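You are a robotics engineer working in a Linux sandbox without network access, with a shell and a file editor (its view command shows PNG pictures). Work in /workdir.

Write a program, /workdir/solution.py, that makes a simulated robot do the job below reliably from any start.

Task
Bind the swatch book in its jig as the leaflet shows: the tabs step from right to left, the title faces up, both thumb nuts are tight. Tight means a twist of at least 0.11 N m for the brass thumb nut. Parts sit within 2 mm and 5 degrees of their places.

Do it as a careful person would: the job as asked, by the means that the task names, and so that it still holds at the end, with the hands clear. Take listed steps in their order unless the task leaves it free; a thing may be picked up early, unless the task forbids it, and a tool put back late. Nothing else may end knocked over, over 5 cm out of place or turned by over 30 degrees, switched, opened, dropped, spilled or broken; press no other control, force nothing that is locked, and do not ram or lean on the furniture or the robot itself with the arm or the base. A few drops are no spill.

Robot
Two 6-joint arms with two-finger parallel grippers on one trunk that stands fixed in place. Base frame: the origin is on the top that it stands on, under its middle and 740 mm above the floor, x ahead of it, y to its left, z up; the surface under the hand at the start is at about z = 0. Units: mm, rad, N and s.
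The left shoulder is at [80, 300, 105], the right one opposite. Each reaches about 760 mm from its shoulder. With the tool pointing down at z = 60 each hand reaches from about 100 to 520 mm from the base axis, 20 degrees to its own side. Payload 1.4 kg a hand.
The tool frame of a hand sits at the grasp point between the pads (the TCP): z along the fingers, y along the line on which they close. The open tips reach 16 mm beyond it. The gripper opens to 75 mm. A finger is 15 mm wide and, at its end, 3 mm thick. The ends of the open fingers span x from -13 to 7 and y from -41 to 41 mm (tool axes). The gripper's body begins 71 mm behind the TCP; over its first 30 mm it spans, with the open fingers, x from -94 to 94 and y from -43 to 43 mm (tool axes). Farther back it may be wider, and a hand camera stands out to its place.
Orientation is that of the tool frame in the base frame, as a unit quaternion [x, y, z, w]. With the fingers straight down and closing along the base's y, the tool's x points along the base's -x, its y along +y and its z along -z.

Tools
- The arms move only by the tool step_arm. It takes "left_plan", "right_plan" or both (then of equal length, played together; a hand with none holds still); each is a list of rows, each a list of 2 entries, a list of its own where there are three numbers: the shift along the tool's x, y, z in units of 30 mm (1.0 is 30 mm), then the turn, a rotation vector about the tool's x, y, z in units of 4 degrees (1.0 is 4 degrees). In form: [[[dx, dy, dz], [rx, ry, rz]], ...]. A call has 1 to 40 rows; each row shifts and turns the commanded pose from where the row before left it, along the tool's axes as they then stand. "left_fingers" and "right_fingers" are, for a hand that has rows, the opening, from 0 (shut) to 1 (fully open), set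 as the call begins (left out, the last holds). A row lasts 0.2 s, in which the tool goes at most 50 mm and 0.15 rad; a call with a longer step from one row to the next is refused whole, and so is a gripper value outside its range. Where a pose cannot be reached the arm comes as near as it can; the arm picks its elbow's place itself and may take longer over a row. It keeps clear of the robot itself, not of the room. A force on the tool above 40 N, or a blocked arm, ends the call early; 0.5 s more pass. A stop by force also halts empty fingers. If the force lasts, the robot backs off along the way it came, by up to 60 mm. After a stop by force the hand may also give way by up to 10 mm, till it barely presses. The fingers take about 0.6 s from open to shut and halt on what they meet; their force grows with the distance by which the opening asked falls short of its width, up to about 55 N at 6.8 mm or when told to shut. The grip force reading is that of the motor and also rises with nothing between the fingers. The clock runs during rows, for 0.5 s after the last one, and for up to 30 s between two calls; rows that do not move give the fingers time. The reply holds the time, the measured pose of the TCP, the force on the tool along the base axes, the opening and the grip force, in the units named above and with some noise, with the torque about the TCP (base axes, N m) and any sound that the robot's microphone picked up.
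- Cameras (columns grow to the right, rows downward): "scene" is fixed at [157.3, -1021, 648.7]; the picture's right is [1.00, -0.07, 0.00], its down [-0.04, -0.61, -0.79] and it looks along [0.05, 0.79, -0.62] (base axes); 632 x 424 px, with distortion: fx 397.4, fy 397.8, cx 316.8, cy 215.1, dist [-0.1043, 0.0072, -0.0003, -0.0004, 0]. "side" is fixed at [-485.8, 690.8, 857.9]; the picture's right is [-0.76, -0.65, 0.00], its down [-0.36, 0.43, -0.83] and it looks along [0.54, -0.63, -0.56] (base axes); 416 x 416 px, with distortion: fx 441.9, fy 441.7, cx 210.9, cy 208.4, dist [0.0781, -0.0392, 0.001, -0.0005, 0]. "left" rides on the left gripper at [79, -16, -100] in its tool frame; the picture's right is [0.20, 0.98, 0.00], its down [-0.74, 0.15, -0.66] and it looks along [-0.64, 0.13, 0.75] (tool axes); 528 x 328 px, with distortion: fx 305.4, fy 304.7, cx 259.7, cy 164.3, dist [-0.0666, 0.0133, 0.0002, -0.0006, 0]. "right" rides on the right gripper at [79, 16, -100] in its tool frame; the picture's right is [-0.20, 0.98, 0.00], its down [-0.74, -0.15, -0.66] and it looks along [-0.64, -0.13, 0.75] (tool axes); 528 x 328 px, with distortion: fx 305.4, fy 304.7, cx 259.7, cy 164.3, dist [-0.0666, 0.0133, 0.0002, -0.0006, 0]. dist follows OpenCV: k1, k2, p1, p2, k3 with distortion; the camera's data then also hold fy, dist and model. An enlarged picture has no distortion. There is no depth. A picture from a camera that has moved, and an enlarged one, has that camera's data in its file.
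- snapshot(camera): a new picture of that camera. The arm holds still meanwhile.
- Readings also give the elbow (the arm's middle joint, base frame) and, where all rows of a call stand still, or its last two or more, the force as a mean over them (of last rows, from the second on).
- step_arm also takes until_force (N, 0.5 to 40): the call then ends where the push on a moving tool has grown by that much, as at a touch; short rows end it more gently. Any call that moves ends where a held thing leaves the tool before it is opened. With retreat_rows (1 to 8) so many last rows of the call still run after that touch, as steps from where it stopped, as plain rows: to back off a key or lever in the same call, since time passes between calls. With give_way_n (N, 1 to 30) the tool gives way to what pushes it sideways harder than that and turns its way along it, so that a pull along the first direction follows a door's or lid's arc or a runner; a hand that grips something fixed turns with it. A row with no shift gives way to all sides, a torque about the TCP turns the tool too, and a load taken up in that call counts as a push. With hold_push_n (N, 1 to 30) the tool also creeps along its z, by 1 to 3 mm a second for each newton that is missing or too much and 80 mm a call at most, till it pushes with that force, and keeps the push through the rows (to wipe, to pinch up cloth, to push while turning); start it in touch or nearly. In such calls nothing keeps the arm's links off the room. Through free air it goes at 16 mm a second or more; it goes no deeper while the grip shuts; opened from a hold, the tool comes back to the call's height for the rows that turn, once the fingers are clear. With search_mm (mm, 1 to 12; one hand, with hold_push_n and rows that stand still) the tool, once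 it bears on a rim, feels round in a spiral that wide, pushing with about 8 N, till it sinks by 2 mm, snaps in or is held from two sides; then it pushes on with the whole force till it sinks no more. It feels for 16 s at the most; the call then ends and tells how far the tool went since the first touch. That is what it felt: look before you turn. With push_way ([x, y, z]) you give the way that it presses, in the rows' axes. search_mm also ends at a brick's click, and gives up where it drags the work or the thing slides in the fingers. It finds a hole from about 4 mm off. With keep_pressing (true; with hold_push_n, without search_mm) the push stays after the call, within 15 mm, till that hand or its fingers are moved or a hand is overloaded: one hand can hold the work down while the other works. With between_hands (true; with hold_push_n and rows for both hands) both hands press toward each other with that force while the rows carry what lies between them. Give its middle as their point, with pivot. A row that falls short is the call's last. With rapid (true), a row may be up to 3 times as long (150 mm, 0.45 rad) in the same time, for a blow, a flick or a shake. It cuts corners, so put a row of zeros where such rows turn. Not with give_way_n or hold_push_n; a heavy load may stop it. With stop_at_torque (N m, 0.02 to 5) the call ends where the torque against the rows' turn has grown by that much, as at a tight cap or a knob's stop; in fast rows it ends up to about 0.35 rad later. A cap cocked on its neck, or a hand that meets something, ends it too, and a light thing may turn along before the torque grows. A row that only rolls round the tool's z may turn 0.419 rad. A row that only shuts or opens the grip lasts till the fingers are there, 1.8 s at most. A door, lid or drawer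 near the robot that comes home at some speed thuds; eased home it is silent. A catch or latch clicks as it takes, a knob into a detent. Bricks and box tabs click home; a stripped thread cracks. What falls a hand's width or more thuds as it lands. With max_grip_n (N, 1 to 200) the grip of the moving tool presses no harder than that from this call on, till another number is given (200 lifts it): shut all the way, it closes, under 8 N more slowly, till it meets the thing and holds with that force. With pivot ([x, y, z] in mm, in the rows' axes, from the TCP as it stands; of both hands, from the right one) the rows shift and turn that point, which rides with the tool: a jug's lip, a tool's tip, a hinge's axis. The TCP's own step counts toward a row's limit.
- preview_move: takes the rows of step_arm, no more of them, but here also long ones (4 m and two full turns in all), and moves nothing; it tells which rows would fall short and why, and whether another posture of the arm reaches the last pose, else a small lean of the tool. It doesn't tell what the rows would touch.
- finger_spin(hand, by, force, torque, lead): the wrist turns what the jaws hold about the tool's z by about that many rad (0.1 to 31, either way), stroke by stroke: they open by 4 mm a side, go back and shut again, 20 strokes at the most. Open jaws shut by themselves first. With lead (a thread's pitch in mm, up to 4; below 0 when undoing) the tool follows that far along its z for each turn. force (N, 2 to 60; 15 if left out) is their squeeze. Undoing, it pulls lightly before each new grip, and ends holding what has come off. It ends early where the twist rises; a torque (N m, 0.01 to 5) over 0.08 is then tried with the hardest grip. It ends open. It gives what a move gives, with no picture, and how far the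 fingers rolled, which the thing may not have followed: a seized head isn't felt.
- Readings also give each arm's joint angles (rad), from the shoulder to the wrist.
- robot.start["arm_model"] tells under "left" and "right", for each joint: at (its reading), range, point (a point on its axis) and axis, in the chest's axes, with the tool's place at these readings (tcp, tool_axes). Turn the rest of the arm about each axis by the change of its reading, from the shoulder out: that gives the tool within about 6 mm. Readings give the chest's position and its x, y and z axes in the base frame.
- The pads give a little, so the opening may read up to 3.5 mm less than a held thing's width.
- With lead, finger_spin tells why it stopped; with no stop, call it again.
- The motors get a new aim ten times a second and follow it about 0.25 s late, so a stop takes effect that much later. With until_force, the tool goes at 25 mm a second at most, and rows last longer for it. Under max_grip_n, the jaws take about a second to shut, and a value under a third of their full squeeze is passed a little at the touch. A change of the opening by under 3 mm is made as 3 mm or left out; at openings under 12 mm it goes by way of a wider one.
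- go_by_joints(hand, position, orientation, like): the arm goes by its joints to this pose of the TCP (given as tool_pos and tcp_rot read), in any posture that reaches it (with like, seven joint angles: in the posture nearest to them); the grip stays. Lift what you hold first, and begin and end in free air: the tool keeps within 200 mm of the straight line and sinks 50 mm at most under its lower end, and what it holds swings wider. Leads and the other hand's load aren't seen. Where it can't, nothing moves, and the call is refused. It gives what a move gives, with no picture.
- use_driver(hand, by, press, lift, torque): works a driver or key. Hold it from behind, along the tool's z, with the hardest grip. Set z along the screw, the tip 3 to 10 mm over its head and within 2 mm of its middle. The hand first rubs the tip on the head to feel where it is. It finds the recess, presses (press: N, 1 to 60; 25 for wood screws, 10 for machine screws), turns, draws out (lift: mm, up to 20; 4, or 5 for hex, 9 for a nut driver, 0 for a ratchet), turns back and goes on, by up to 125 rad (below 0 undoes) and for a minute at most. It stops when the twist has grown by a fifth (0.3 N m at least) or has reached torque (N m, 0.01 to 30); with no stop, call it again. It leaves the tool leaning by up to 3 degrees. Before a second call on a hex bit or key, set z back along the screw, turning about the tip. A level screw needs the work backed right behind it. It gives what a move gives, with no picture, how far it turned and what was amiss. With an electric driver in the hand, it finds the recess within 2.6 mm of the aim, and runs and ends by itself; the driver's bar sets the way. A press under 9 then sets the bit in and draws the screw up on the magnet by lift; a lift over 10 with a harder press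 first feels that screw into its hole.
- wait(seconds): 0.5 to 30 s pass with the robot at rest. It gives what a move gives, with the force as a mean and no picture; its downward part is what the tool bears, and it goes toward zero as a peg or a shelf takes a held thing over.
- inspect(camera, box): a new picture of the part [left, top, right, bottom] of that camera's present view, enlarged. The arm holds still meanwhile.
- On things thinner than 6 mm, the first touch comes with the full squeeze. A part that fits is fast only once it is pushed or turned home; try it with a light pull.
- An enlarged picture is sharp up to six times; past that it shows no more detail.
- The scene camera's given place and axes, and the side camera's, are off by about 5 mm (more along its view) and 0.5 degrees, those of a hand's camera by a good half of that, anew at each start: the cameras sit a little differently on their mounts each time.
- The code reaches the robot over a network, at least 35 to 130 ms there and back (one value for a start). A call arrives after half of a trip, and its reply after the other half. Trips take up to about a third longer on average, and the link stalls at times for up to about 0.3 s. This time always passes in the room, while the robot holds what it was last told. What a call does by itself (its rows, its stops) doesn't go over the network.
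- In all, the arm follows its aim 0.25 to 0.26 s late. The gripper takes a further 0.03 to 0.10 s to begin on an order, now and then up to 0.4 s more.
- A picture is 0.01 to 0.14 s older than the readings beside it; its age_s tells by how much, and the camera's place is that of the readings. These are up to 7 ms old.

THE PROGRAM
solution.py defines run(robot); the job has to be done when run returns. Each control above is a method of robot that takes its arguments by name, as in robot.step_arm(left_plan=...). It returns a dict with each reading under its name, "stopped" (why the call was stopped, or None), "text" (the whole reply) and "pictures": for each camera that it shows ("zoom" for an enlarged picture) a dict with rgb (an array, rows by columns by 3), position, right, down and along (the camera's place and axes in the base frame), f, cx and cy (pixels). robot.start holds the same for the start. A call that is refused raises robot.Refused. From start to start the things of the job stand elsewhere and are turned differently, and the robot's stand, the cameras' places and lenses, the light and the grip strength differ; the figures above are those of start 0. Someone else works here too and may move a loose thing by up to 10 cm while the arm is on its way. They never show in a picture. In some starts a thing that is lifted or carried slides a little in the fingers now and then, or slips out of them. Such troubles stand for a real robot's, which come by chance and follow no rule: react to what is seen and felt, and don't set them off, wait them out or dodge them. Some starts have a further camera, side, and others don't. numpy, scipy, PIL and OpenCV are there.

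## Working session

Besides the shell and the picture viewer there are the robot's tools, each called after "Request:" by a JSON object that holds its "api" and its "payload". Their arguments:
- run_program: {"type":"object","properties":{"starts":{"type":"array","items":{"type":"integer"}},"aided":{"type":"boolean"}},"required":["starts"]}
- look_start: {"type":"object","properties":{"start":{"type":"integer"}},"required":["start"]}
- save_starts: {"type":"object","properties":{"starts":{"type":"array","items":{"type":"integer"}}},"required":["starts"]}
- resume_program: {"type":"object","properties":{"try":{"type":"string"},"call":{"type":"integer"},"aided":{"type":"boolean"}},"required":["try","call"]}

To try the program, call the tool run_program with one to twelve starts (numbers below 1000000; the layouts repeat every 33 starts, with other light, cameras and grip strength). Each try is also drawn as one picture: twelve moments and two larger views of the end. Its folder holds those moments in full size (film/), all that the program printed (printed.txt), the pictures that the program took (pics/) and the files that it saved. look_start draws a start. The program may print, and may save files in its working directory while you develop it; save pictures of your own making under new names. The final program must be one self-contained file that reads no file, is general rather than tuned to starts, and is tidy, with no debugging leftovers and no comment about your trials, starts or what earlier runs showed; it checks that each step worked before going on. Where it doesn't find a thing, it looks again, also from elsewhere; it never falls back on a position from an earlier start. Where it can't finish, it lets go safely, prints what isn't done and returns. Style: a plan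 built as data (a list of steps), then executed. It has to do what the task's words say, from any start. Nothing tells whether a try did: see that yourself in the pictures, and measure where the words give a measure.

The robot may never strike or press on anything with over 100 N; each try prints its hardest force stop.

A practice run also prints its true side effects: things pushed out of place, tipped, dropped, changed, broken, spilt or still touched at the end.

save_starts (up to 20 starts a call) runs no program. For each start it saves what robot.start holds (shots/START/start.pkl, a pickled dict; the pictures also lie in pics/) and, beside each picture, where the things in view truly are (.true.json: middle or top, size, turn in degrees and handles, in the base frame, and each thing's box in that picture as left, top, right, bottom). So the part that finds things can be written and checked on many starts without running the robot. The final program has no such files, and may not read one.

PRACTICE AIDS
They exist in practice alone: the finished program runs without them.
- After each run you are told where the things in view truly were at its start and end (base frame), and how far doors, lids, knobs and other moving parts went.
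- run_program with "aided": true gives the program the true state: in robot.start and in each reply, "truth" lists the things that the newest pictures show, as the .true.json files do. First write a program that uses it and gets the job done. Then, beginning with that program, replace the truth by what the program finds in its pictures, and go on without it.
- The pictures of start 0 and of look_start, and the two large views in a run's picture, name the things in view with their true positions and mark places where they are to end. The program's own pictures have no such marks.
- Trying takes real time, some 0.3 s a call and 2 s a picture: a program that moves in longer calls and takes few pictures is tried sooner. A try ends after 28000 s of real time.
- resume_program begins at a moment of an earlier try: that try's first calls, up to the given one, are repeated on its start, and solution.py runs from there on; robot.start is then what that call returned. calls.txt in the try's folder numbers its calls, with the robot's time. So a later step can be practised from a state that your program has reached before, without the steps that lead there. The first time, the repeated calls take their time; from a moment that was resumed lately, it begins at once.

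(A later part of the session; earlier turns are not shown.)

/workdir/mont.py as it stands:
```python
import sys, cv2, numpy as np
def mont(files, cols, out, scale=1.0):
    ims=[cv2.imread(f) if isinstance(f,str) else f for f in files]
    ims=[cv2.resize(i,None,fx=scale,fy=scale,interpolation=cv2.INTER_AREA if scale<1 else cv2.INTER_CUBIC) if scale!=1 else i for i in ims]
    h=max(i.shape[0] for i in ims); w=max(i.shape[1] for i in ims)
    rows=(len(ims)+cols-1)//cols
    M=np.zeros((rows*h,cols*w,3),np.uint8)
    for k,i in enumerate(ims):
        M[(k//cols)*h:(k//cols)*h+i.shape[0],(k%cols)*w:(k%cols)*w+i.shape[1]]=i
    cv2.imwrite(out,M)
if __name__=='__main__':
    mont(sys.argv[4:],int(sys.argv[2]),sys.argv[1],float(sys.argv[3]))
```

View /workdir/v/m.png

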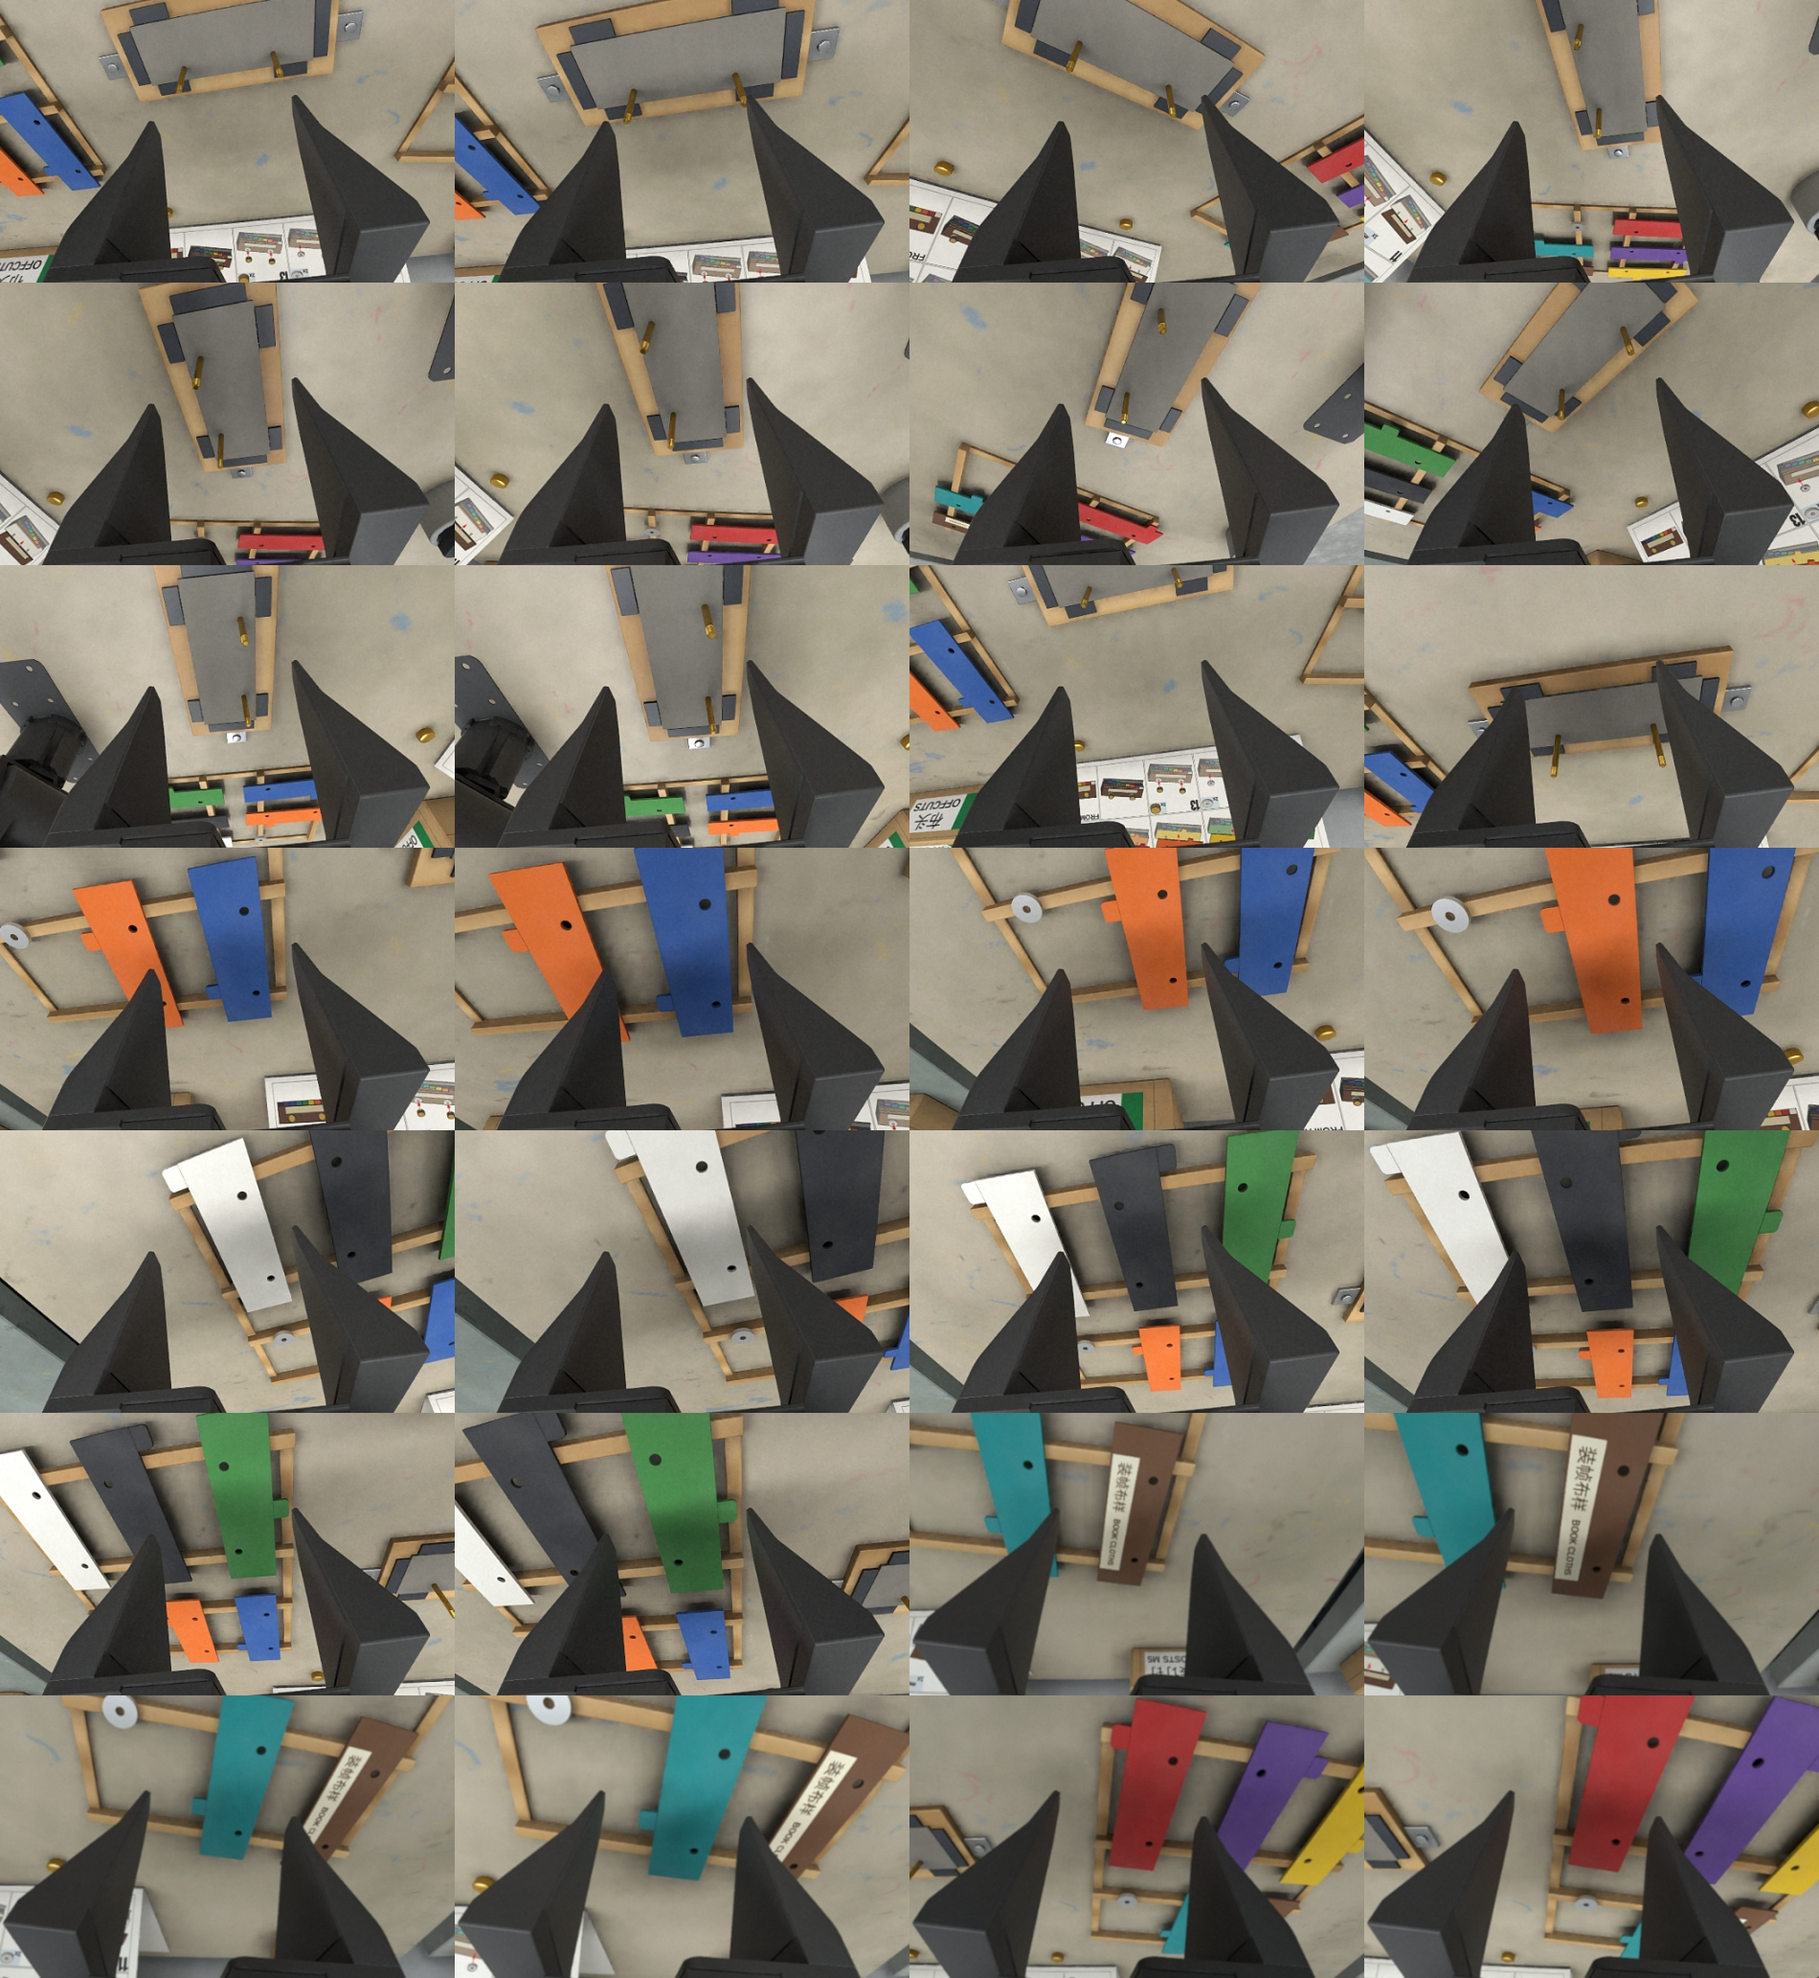

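View /workdir/v/m2.png

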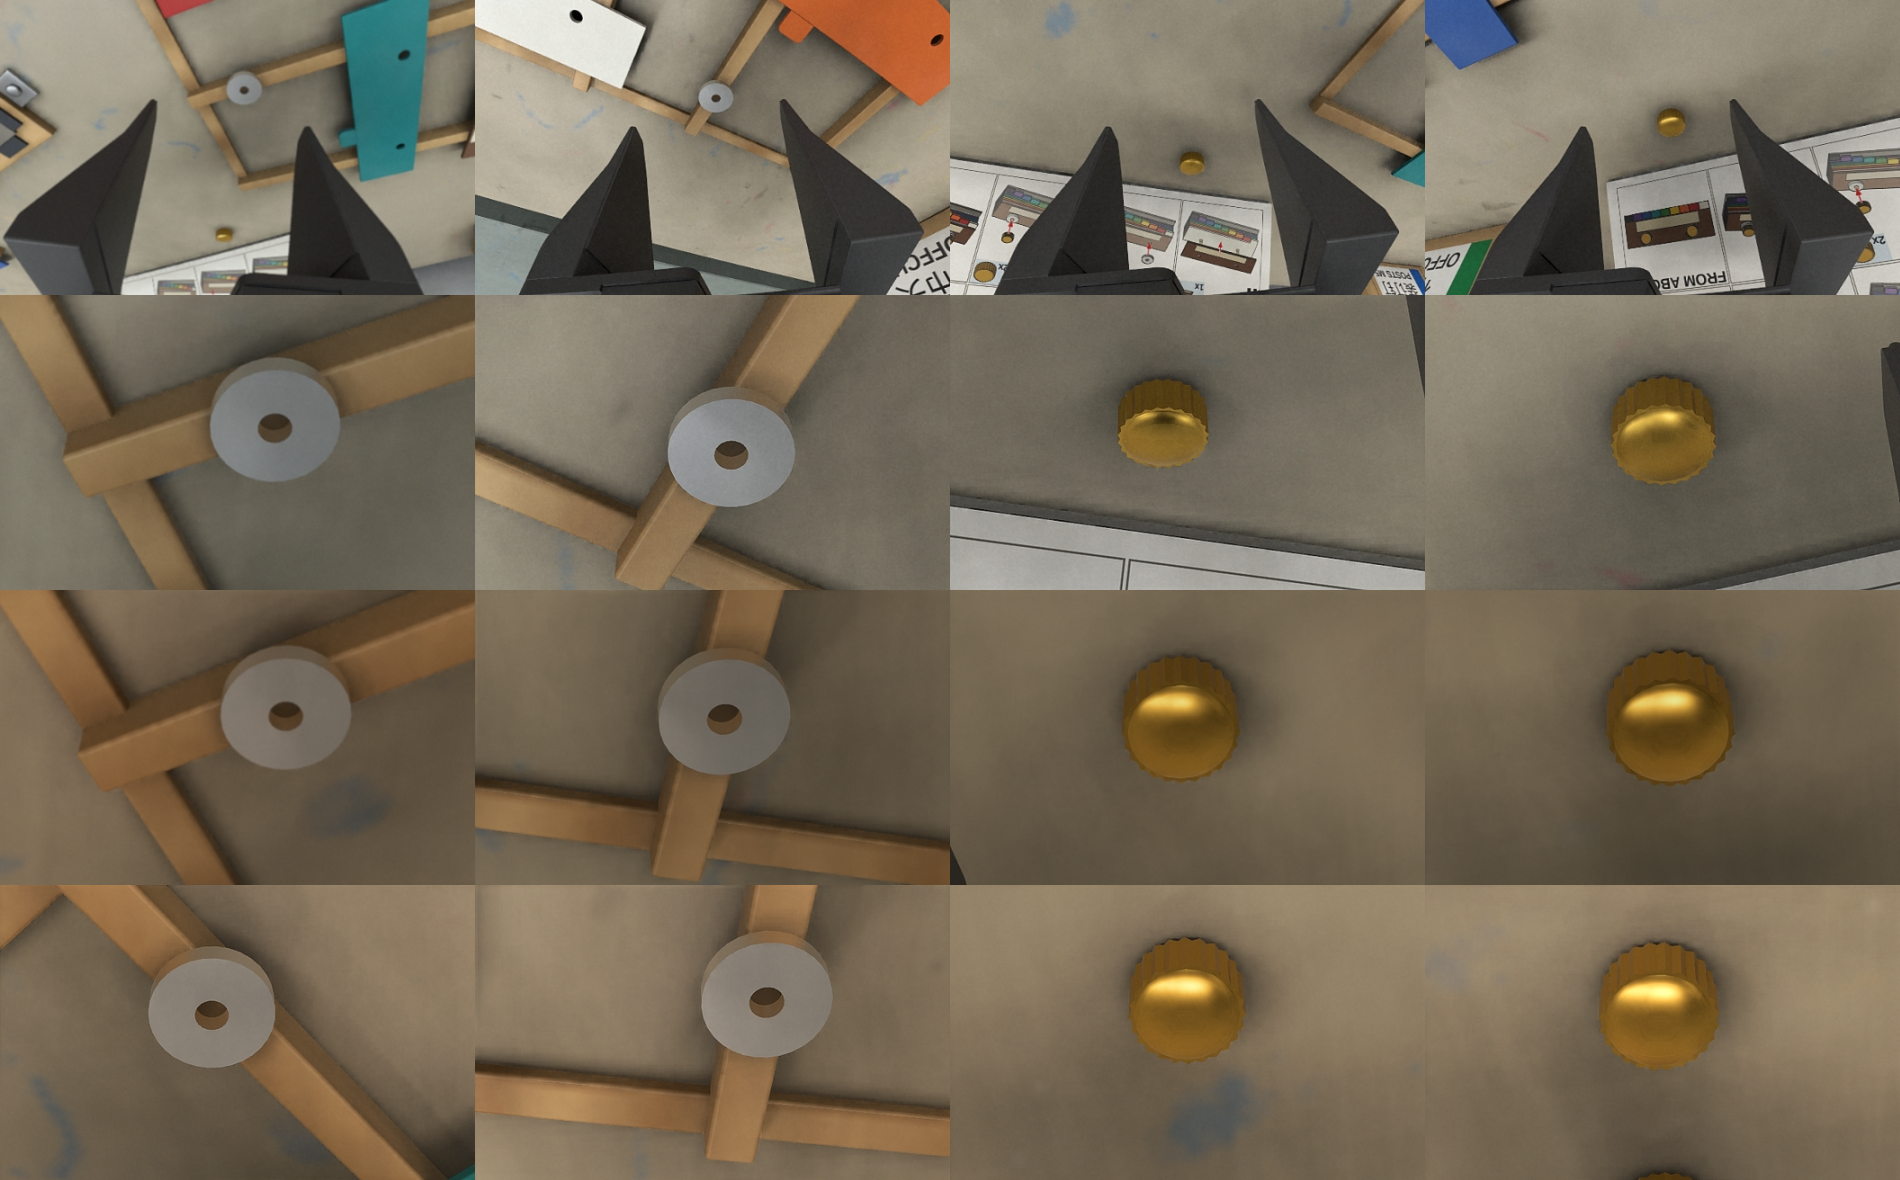

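```bash
cd /workdir; cat > g1.py <<'E'
import pickle,cv2,numpy as np
from mont import mont
d,T=pickle.load(open('runs/007_start0/e3.pkl','rb'))
def grid(im,s=3):
    im=cv2.resize(im[...,::-1],None,fx=s,fy=s,interpolation=cv2.INTER_CUBIC)
    for x in range(0,im.shape[1]//s,20):
        cv2.line(im,(x*s+1,0),(x*s+1,8),(0,0,255),1); cv2.putText(im,str(x),(x*s-8,20),0,0.35,(0,0,255),1)
    for y in range(0,im.shape[0]//s,20):
        cv2.line(im,(0,y*s+1),(8,y*s+1),(0,0,255),1); cv2.putText(im,str(y),(10,y*s+4),0,0.35,(0,0,255),1)
    return im
mont([grid(d[4]['pic']['rgb'][:260]),grid(d[1]['pic']['rgb'][:200])],1,'v/m.png')
E
python3 g1.py
```

```text
(no output)
```

View /workdir/v/m.png

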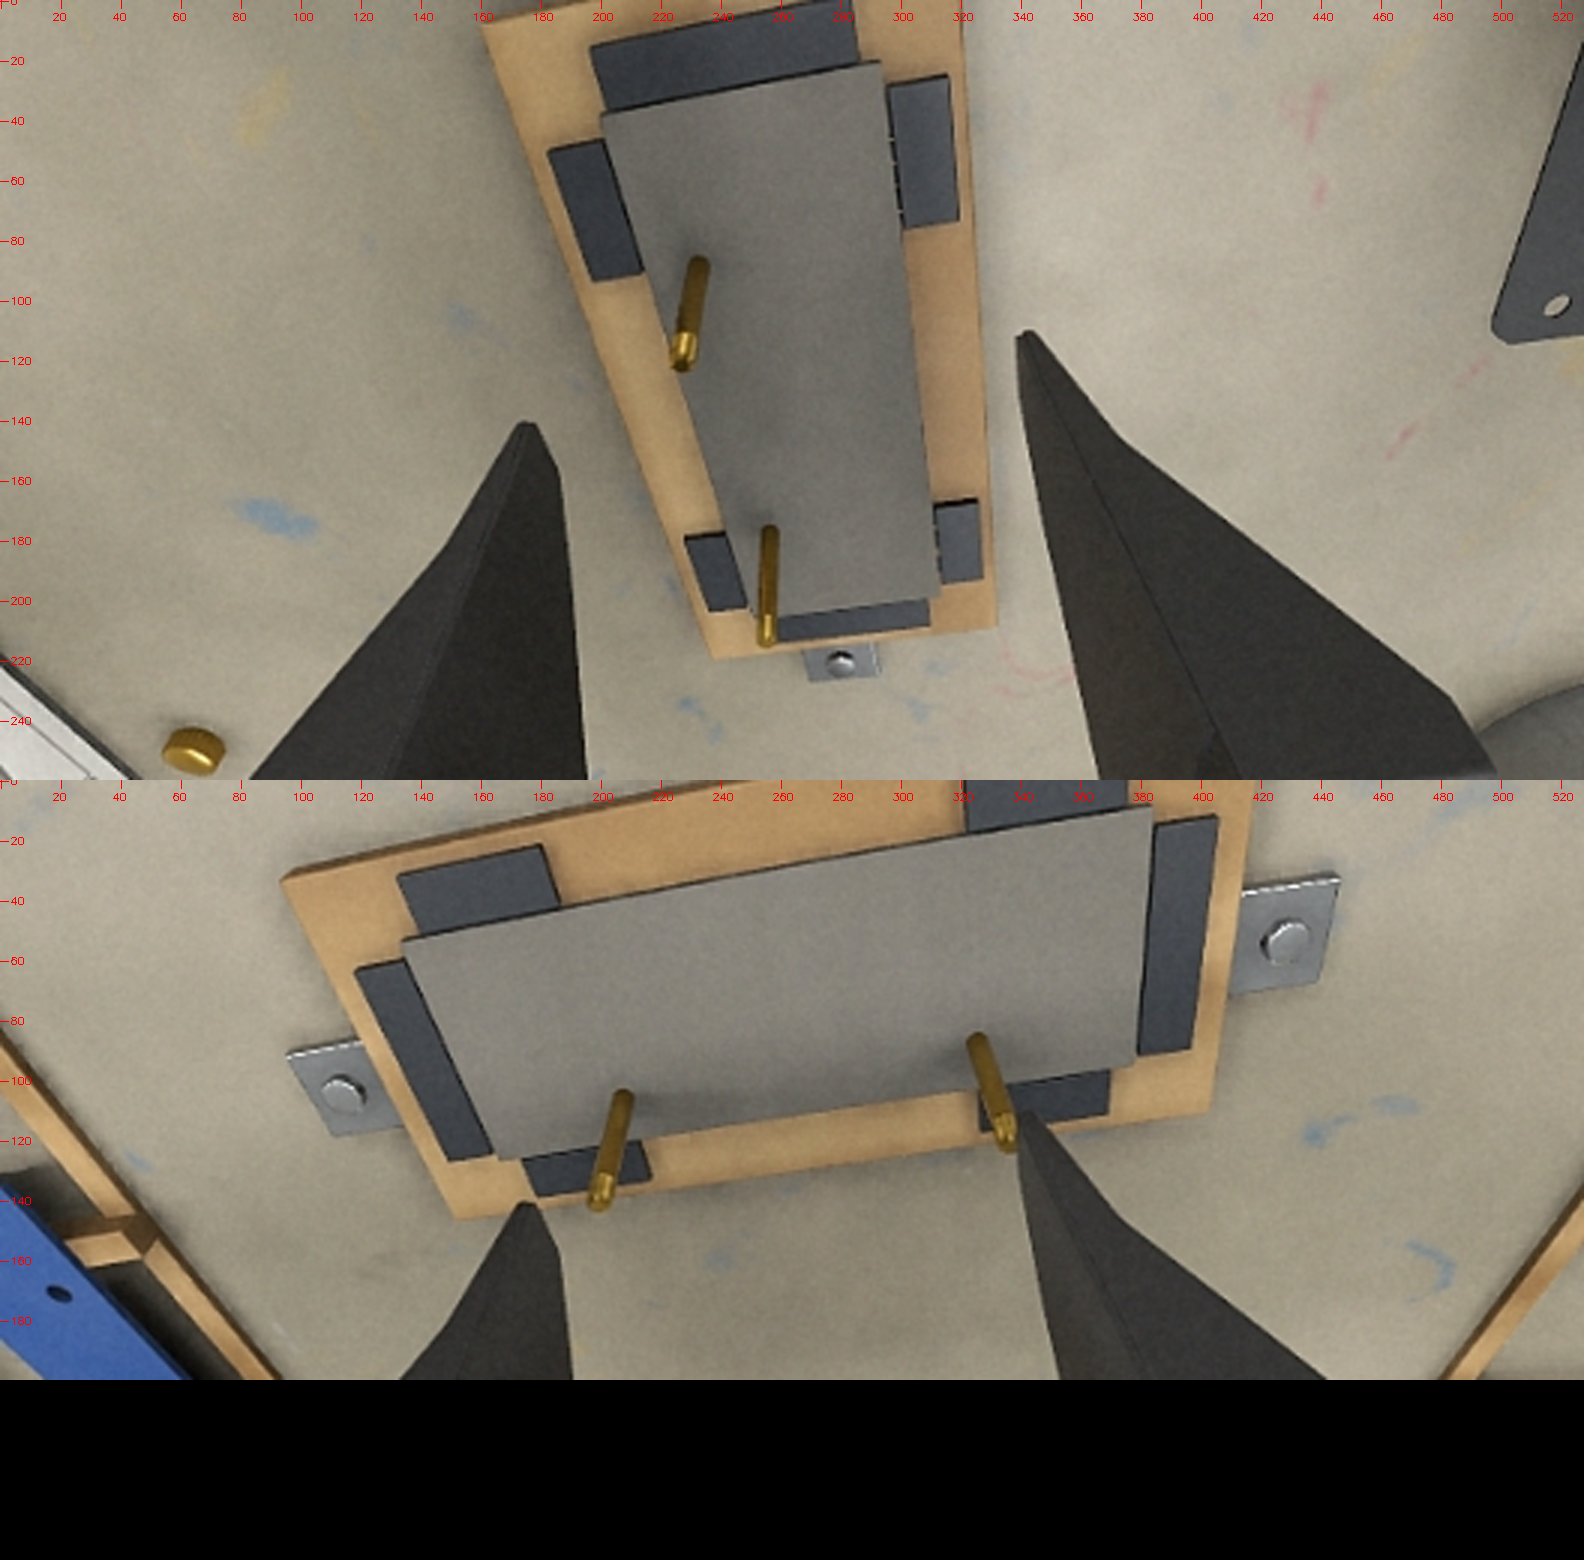

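```bash
cd /workdir; cat > g2.py <<'E'
import pickle,cv2,numpy as np
from scipy.spatial.transform import Rotation as Rot
np.set_printoptions(precision=2,suppress=True,linewidth=200)
d,T=pickle.load(open('runs/007_start0/e3.pkl','rb'))
def Kd(p): return np.array([[p['f'],0,p['cx']],[0,p.get('fy',p['f']),p['cy']],[0,0,1]]),np.array(p.get('dist',np.zeros(5)),float)
def pnp(p,uv,X):
    K,D=Kd(p); ok,r,t=cv2.solvePnP(np.array(X,float),(np.array(uv,float)-1)/3,K,D,flags=cv2.SOLVEPNP_IPPE)
    r,t=cv2.solvePnPRefineLM(np.array(X,float),(np.array(uv,float)-1)/3,K,D,r,t)
    return cv2.Rodrigues(r)[0],t.ravel()
def back(p,R,t,uv,z):
    K,D=Kd(p); n=cv2.undistortPoints((np.array(uv,float).reshape(-1,1,2)-1)/3,K,D)[:,0]; r=np.c_[n,np.ones(len(n))]@R; c=-R.T@t
    return c+r*((z-c[2])/r[:,2])[:,None]
X=[(75,-28,11),(-75,-28,11),(-75,28,11),(75,28,11)]
p=d[1]['pic']; R,t=pnp(p,[(402,160),(1152,25),(1135,284),(499,380)],X)
Rj=Rot.from_euler('z',-90,degrees=True).as_matrix()
def cmp(p,R,t):
    C=np.c_[p['right'],p['down'],p['along']]; Ct=Rj@R.T; print('cam',Rj@(-R.T@t)+[264,-220,0]-p['position'],np.degrees(Rot.from_matrix(Ct@C.T).as_rotvec()))
cmp(p,R,t)
o=lambda L:[(a,b-780) for a,b in L]
print('plate',back(p,R,t,o([(280,880),(456,1220),(1209,1110)]),8))
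print('blocks',back(p,R,t,o([(397,877),(543,847),(354,972),(448,1162),(536,1198),(652,1180),(1217,817),(1190,1049),(1110,1113)]),10.5))
print('lug',back(p,R,t,o([(287,1055),(332,1135),(1340,877),(1318,981)]),2))
print('post',back(p,R,t,o([(624,1098),(977,1041)]),11),back(p,R,t,o([(600,1204)]),51))
p=d[4]['pic']; R,t=pnp(p,[(880,62),(940,596),(752,625),(601,115)],X); cmp(p,R,t)
print('plate',back(p,R,t,[(478,27),(712,659),(997,626)],8))
print('blocks',back(p,R,t,[(589,48),(547,152),(592,283),(949,76),(959,220),(685,539),(708,612),(978,501),(984,578),(930,626)],10.5))
print('post',back(p,R,t,[(699,266),(770,531)],11),back(p,R,t,[(682,364),(767,642)],51))
E
python3 g2.py
```

```text
cam [ 257.8  -214.82 1020.43] [12.49 31.2  -9.73]
plate [[ 580.8  -385.58    8.  ]
 [ 551.26   96.6     8.  ]
 [-437.63  345.47    8.  ]]
blocks [[ 441.86 -330.28   10.5 ]
 [ 256.74 -294.38   10.5 ]
 [ 540.53 -242.72   10.5 ]
 [ 528.96   24.2    10.5 ]
 [ 443.16  110.73   10.5 ]
 [ 295.06  147.18   10.5 ]
 [-584.2   -14.72   10.5 ]
 [-439.4   258.38   10.5 ]
 [-304.44  296.98   10.5 ]]
lug [[ 666.37 -183.3     2.  ]
 [ 655.77  -67.21    2.  ]
 [-729.5   118.85    2.  ]
 [-650.2   239.41    2.  ]]
post [[ 286.61   36.05   11.  ]
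 [-169.28  141.26   11.  ]] [[364.13 150.89  51.  ]]
cam [5.63 3.79 8.46] [-1.94  0.22  1.76]
plate [[ 95.29  46.91   8.  ]
 [-91.12  44.16   8.  ]
 [-94.72 -44.92   8.  ]]
blocks [[ 87.78  26.65  10.5 ]
 [ 70.2   41.1   10.5 ]
 [ 40.22  40.91  10.5 ]
 [ 69.56 -41.1   10.5 ]
 [ 39.27 -40.98  10.5 ]
 [-38.27  39.31  10.5 ]
 [-67.67  39.79  10.5 ]
 [-40.95 -41.03  10.5 ]
 [-70.48 -41.41  10.5 ]
 [-87.5  -24.35  10.5 ]]
post [[ 39.71  16.46  11.  ]
 [-39.69  15.77  11.  ]] [[ 38.74  18.05  51.  ]
 [-39.88  17.17  51.  ]]
```

```bash
cd /workdir; cat > vis.py <<'E'
import numpy as np, cv2, pickle
from scipy.spatial.transform import Rotation as Rot
np.set_printoptions(precision=2,suppress=True,linewidth=200)
def rodr(w): return cv2.Rodrigues(np.asarray(w,float).reshape(3,1))[0]
def rlog(R): return Rot.from_matrix(R).as_rotvec()
def pose(R=np.eye(3),p=(0,0,0)):
    T=np.eye(4); T[:3,:3]=R; T[:3,3]=p; return T
def flat(x,y,z,yaw): return pose(rodr([0,0,yaw]),(x,y,z))
def inv(T): return pose(T[:3,:3].T,-T[:3,:3].T@T[:3,3])
def app(T,X): return np.asarray(X,float)@T[:3,:3].T+T[:3,3]
class View:
    def __init__(s,pic):
        s.rgb=np.asarray(pic['rgb']); s.img=s.rgb.astype(np.float32)
        s.f=np.array([pic['f'],pic.get('fy',pic['f'])]); s.c=np.array([pic['cx'],pic['cy']]); s.k=np.array(pic.get('dist',np.zeros(5)),float)
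        s.T=pose(Rot.from_matrix(np.c_[pic['right'],pic['down'],pic['along']]).as_matrix(),pic['position'])
        s.h,s.w=s.rgb.shape[:2]
    def project(s,X):
        z=np.maximum(X[...,2],1.0); x=X[...,0]/z; y=X[...,1]/z; r2=x*x+y*y; k=s.k; q=np.minimum(r2,1.5)
        g=1+q*(k[0]+q*(k[1]+q*k[4]))
        return np.stack([x*g+2*k[2]*x*y+k[3]*(r2+2*x*x),y*g+k[2]*(r2+2*y*y)+2*k[3]*x*y],-1)*s.f+s.c
    def rays(s,uv):
        K=np.array([[s.f[0],0,s.c[0]],[0,s.f[1],s.c[1]],[0,0,1]])
        n=cv2.undistortPoints(np.asarray(uv,float).reshape(-1,1,2),K,s.k)[:,0]; return np.c_[n,np.ones(len(n))]
    def inside(s,uv,m=2): return (uv[...,0]>m)&(uv[...,1]>m)&(uv[...,0]<s.w-1-m)&(uv[...,1]<s.h-1-m)
    def sample(s,uv,img=None):
        uv=uv.astype(np.float32); return cv2.remap(s.img if img is None else img,uv[...,0],uv[...,1],cv2.INTER_LINEAR,borderMode=cv2.BORDER_REPLICATE)
def seg(a,b,n,trim=0.08):
    a=np.array(a,float); b=np.array(b,float); t=np.linspace(trim,1-trim,n)[:,None]
    return a+(b-a)*t,np.tile((b-a)/np.linalg.norm(b-a),(n,1))
def ring(c,r,n,a0=0,a1=2*np.pi):
    a=a0+(a1-a0)*(np.arange(n)+.5)/n; z=np.zeros(n)
    return np.array(c,float)+r*np.c_[np.cos(a),np.sin(a),z],np.c_[-np.sin(a),np.cos(a),z]
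def blocked(P,eye,lo,hi):
    d=eye-P; d=np.where(np.abs(d)<1e-9,1e-9,d); a=(lo-P)/d; b=(hi-P)/d
    t0=np.minimum(a,b).max(1); t1=np.maximum(a,b).min(1)
    return (t1>np.maximum(t0,1e-3))&(t0<1)
def candidates(v,uv,nrm,r,thr=3.0):
    s=np.arange(-r-3,r+3.01,0.5); tg=np.c_[-nrm[:,1],nrm[:,0]]
    prof=sum(v.sample(uv[:,None]+s[None,:,None]*nrm[:,None]+k*tg[:,None]) for k in (-1,0,1))/3
    k=np.arange(-4,5); w=k*np.exp(-k*k/(2*1.4**2)); w=(w/(w@k)*2).astype(np.float32)
    g=np.linalg.norm(cv2.filter2D(prof,-1,w[None]),axis=2)
    a,b,c=g[:,5:-7],g[:,6:-6],g[:,7:-5]
    ok=(b>a)&(b>=c)&(b>thr)
    off=s[6:-6]+0.25*(a-c)/np.minimum(a-2*b+c,-1e-6)
    return np.where(ok,off,1e3),np.where(ok,b,0)
def measure(v,T,P,D,r):
    X=app(T,P); uv=v.project(X); t=v.project(X+0.1*D@T[:3,:3].T)-uv; t/=np.linalg.norm(t,axis=1)[:,None]+1e-12
    n=np.c_[-t[:,1],t[:,0]]; off,g=candidates(v,uv,n,r)
    return uv,n,off,g
def draw(v,items,s=3,col=(0,0,255)):
    im=cv2.resize(v.rgb[...,::-1].copy(),None,fx=s,fy=s,interpolation=cv2.INTER_CUBIC)
    for uv,c in items:
        for u in uv:
            if np.all(np.abs(u)<5000): cv2.circle(im,tuple(np.round(((u+.5)*s-.5)*16).astype(int)),16,c,-1,cv2.LINE_AA,4)
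    return im
E
cat > g3.py <<'E'
from vis import *
from mont import mont
from scipy.optimize import least_squares
import sys
G0=dict(px=95,py=45,pz=8,cx=75,cy=28,cz=11,ex0=75.5,ex1=87.5,ey=25,bz=10.5,sx0=40,sx1=70,sy0=28.6,sy1=40.8,ox=40,oy=16,r=2.5)
def model(G,eye):
    S=[];g=type('g',(),G)
    def rect(x0,x1,y0,y1,z,nx,ny,skip=()):
        for k,(a,b,n) in enumerate((((x0,y0),(x1,y0),nx),((x1,y0),(x1,y1),ny),((x1,y1),(x0,y1),nx),((x0,y1),(x0,y0),ny))):
            if k not in skip: S.append(seg((*a,z),(*b,z),n))
    rect(-g.px,g.px,-g.py,g.py,g.pz,30,15); rect(-g.cx,g.cx,-g.cy,g.cy,g.cz,24,10)
    for s in (1,-1):
        rect(s*g.ex0,s*g.ex1,-g.ey,g.ey,g.bz,4,10,(3,))
        for t in (1,-1): rect(s*g.sx0,s*g.sx1,t*g.sy0,t*g.sy1,g.bz,8,4,(0,))
        c=np.array([s*g.ox,g.oy,0]); d=(eye-c)[:2]; d/=np.linalg.norm(d); n=np.array([-d[1],d[0],0])
        for t in (1,-1): S.append(seg(c+t*g.r*n+[0,0,11],c+t*g.r*n+[0,0,48],12))
    return np.vstack([s[0] for s in S]),np.vstack([s[1] for s in S])
def dark(v,uv,n):
    m=(cv2.GaussianBlur(v.img.max(2),(0,0),1)<62).astype(np.uint8); m=cv2.morphologyEx(m,cv2.MORPH_OPEN,np.ones((3,3)))
    k,l=cv2.connectedComponents(m); m=np.isin(l,[i for i in np.unique(l[-1]) if i>0]).astype(np.uint8)
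    return v.sample(uv[None],cv2.dilate(m,np.ones((9,9))).astype(np.float32))[0]>0
def fit(v,T,P,D,rs):
    for r in rs:
        uv,n,off,g=measure(v,T,P,D,r); ok=v.inside(uv)&~dark(v,uv,n)
        for it in range(4):
            X=app(T,P); u=v.project(X); cur=((u-uv)*n).sum(1); e=off-cur[:,None]
            k=np.argmax(np.minimum(g,15)*np.exp(-e*e/(2*(r/2)**2)),1); e=e[np.arange(len(e)),k]
            w=ok*np.maximum(0,1-(e/r)**2)**2*np.minimum(g[np.arange(len(e)),k]/8,1)
            a=np.c_[n*v.f/X[:,2:],np.zeros(len(X))]; a[:,2]=-(a[:,:2]*X[:,:2]).sum(1)/X[:,2]
            J=np.c_[a,np.cross(X-T[:3,3],a)]
            d=np.linalg.solve(J.T@(J*w[:,None])+np.diag([.01]*3+[100]*3),J.T@(w*np.where(w>0,e,0)))
            T=pose(rodr(d[3:])@T[:3,:3],T[:3,3]+d[:3])
    return T,(w>0.3)&(np.abs(e)<0.7),ok,u+n*np.where(w>0,e,0)[:,None],n
if __name__=='__main__':
  Tj=flat(264,-220,0,-np.pi/2); ims=[]; obs=[]
  for run in ('0','5','8'):
    d,_=pickle.load(open(f'runs/007_start{run}/e3.pkl','rb'))
    for i,x in enumerate(d[:12]):
        v=View(x['pic']); T0=inv(v.T)@Tj; P,D=model(G0,inv(T0)[:3,3]); best=None
        for dx in (-.06,-.03,0,.03,.06):
          for dy in (-.06,-.03,0,.03,.06):
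            T,inl,ok,u,n=fit(v,pose(rodr([dx,dy,0]))@T0,P,D,[10,6,3,1.5])
            if best is None or inl.sum()>best[1].sum(): best=(T,inl,ok,u,n)
        T,inl,ok,u,n=best
        tool=pose(x['R'],x['p']); true=Tj@inv(T)@inv(v.T)@tool
        print(run,i,inl.sum(),ok.sum(),'dp',true[:3,3]-x['p'],'dr',np.degrees(rlog(true[:3,:3]@x['R'].T)),'q',x['q'])
        obs.append((v,T,inl,u,n,x,run))
        if run=='0' and i in (1,4,8,11): uu=v.project(app(T,P)); ims.append(draw(v,[(uu[inl],(0,255,0)),(uu[ok&~inl],(0,0,255))],2))
  mont(ims,2,'v/m.png'); pickle.dump(obs,open('obs_jig.pkl','wb'))
E
time python3 g3.py
```

```text
0 0 227 247 dp [-3.59  1.26  0.42] dr [-0.6  -2.79  1.42] q [ 0.3  -0.03  0.    1.83  1.36  1.55  0.29]
0 1 236 270 dp [-3.    1.21  0.27] dr [-0.62 -2.6   1.43] q [ 0.3  -0.03  0.    1.98  1.21  1.55  0.29]
0 2 203 228 dp [-1.81  1.4   0.71] dr [-0.47 -2.85  0.84] q [ 0.41 -0.05  0.    1.95  1.24  1.56 -0.27]
0 3 198 233 dp [-0.2  -0.42  2.98] dr [-0.38 -2.38  1.09] q [ 0.43 -0.16  0.    2.    1.29  1.56 -1.12]
0 4 260 290 dp [-0.89 -0.63  3.41] dr [-0.73 -2.09  1.45] q [ 0.36 -0.19  0.    2.13  1.22  1.56 -1.2 ]
0 5 223 244 dp [-0.22 -1.09  3.34] dr [-0.53 -2.19  1.25] q [ 0.47 -0.17  0.    2.13  1.17  1.56 -1.11]
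0 6 228 247 dp [1.97 1.   3.24] dr [-0.4  -1.79  1.44] q [ 0.44 -0.19  0.    2.05  1.25  1.56 -1.64]
0 7 219 237 dp [-2.95  4.71 -0.38] dr [-1.19 -3.33  1.57] q [ 0.29 -0.13  0.    1.98  1.29  1.56  0.96]
0 8 260 275 dp [0.49 4.84 1.85] dr [-1.19 -2.49  1.2 ] q [ 0.35 -0.19  0.    2.05  1.28  1.56  1.82]
0 9 224 251 dp [-0.36  5.48  1.09] dr [-1.46 -2.48  1.4 ] q [ 0.27 -0.19  0.    2.16  1.2   1.56  1.76]
0 10 162 171 dp [-1.75  1.6   0.99] dr [-0.69 -2.16  1.01] q [0.27 0.06 0.   1.59 1.49 1.56 0.3 ]
0 11 160 191 dp [-3.31  1.9  -0.74] dr [-0.81 -3.05  1.17] q [ 0.39 -0.21  0.    2.27  1.11  1.56  0.39]
5 0 231 250 dp [ 1.64 -0.96 -2.14] dr [ 2.11 -0.15  1.09] q [ 0.3  -0.02  0.    1.83  1.36  1.55  0.3 ]
5 1 196 219 dp [ 2.04 -1.43 -2.21] dr [2.16 0.08 1.15] q [ 0.3  -0.02  0.    1.98  1.2   1.55  0.3 ]
5 2 199 219 dp [ 3.45  2.63 -3.27] dr [ 1.9  -0.1   0.81] q [ 0.41 -0.05  0.    1.95  1.24  1.55 -0.27]
5 3 199 220 dp [ 1.77  6.25 -2.86] dr [1.67 0.24 0.91] q [ 0.43 -0.16  0.    2.    1.29  1.55 -1.12]
5 4 241 274 dp [ 1.    7.06 -3.06] dr [1.65 0.33 1.23] q [ 0.36 -0.19  0.    2.14  1.21  1.55 -1.2 ]
5 5 209 233 dp [ 1.19  5.39 -2.99] dr [1.56 0.62 1.07] q [ 0.47 -0.16  0.    2.14  1.16  1.56 -1.1 ]
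5 6 195 226 dp [-0.08  8.53 -3.77] dr [1.76 0.81 1.3 ] q [ 0.45 -0.19  0.    2.05  1.26  1.56 -1.64]
5 7 211 223 dp [-1.59 -0.59 -2.05] dr [ 1.84 -0.83  1.46] q [ 0.29 -0.13  0.    1.97  1.3   1.56  0.97]
5 8 255 272 dp [-3.59 -0.9  -0.45] dr [1.73 0.08 0.96] q [ 0.34 -0.19  0.    2.05  1.29  1.55  1.82]
5 9 214 246 dp [-4.42  0.47 -0.48] dr [ 1.74 -0.25  1.15] q [ 0.27 -0.2   0.    2.16  1.2   1.56  1.76]
5 10 170 181 dp [ 3.58 -1.06 -1.85] dr [2.07 0.39 0.82] q [0.27 0.06 0.   1.59 1.5  1.56 0.29]
5 11 94 111 dp [ 0.85 -0.87 -2.46] dr [ 2.03 -0.22  1.05] q [ 0.4  -0.22  0.    2.27  1.11  1.56  0.4 ]
8 0 229 248 dp [-0.81  0.98  1.13] dr [ 0.23 -2.95  1.33] q [ 0.3  -0.03  0.    1.84  1.35  1.55  0.3 ]
8 1 225 263 dp [-0.58  0.96  0.92] dr [ 0.21 -2.83  1.33] q [ 0.31 -0.03  0.    1.99  1.2   1.55  0.3 ]
8 2 206 237 dp [1.01 3.47 1.07] dr [ 0.36 -3.02  0.87] q [ 0.41 -0.06  0.    1.95  1.24  1.55 -0.26]
8 3 202 225 dp [0.5  4.69 3.51] dr [ 0.46 -3.04  0.98] q [ 0.43 -0.16  0.    1.99  1.29  1.56 -1.12]
8 4 238 277 dp [0.53 3.87 3.51] dr [ 0.18 -2.88  1.38] q [ 0.36 -0.18  0.    2.13  1.22  1.56 -1.2 ]
8 5 212 237 dp [0.46 3.86 3.34] dr [ 0.39 -2.86  1.13] q [ 0.46 -0.16  0.    2.13  1.17  1.56 -1.11]
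8 6 211 239 dp [0.96 6.29 3.99] dr [ 0.7  -2.49  1.44] q [ 0.45 -0.19  0.    2.05  1.26  1.56 -1.64]
8 7 216 237 dp [-2.46  2.25  1.25] dr [-0.   -3.25  1.51] q [ 0.29 -0.14  0.    1.97  1.3   1.56  0.96]
8 8 255 275 dp [-1.53  3.61  3.77] dr [ 0.28 -2.44  1.14] q [ 0.35 -0.19  0.    2.05  1.3   1.56  1.83]
8 9 226 250 dp [-2.33  3.7   3.09] dr [ 0.02 -2.67  1.29] q [ 0.27 -0.2   0.    2.16  1.2   1.56  1.77]
8 10 160 171 dp [1.61 0.81 1.27] dr [-0.02 -2.2   0.87] q [0.27 0.07 0.   1.58 1.51 1.56 0.29]
8 11 174 246 dp [-1.11  2.33  0.15] dr [-0.03 -3.44  1.  ] q [ 0.39 -0.21  0.    2.27  1.1   1.56  0.39]
real	0m35.873s
user	0m34.457s
sys	0m2.573s
```

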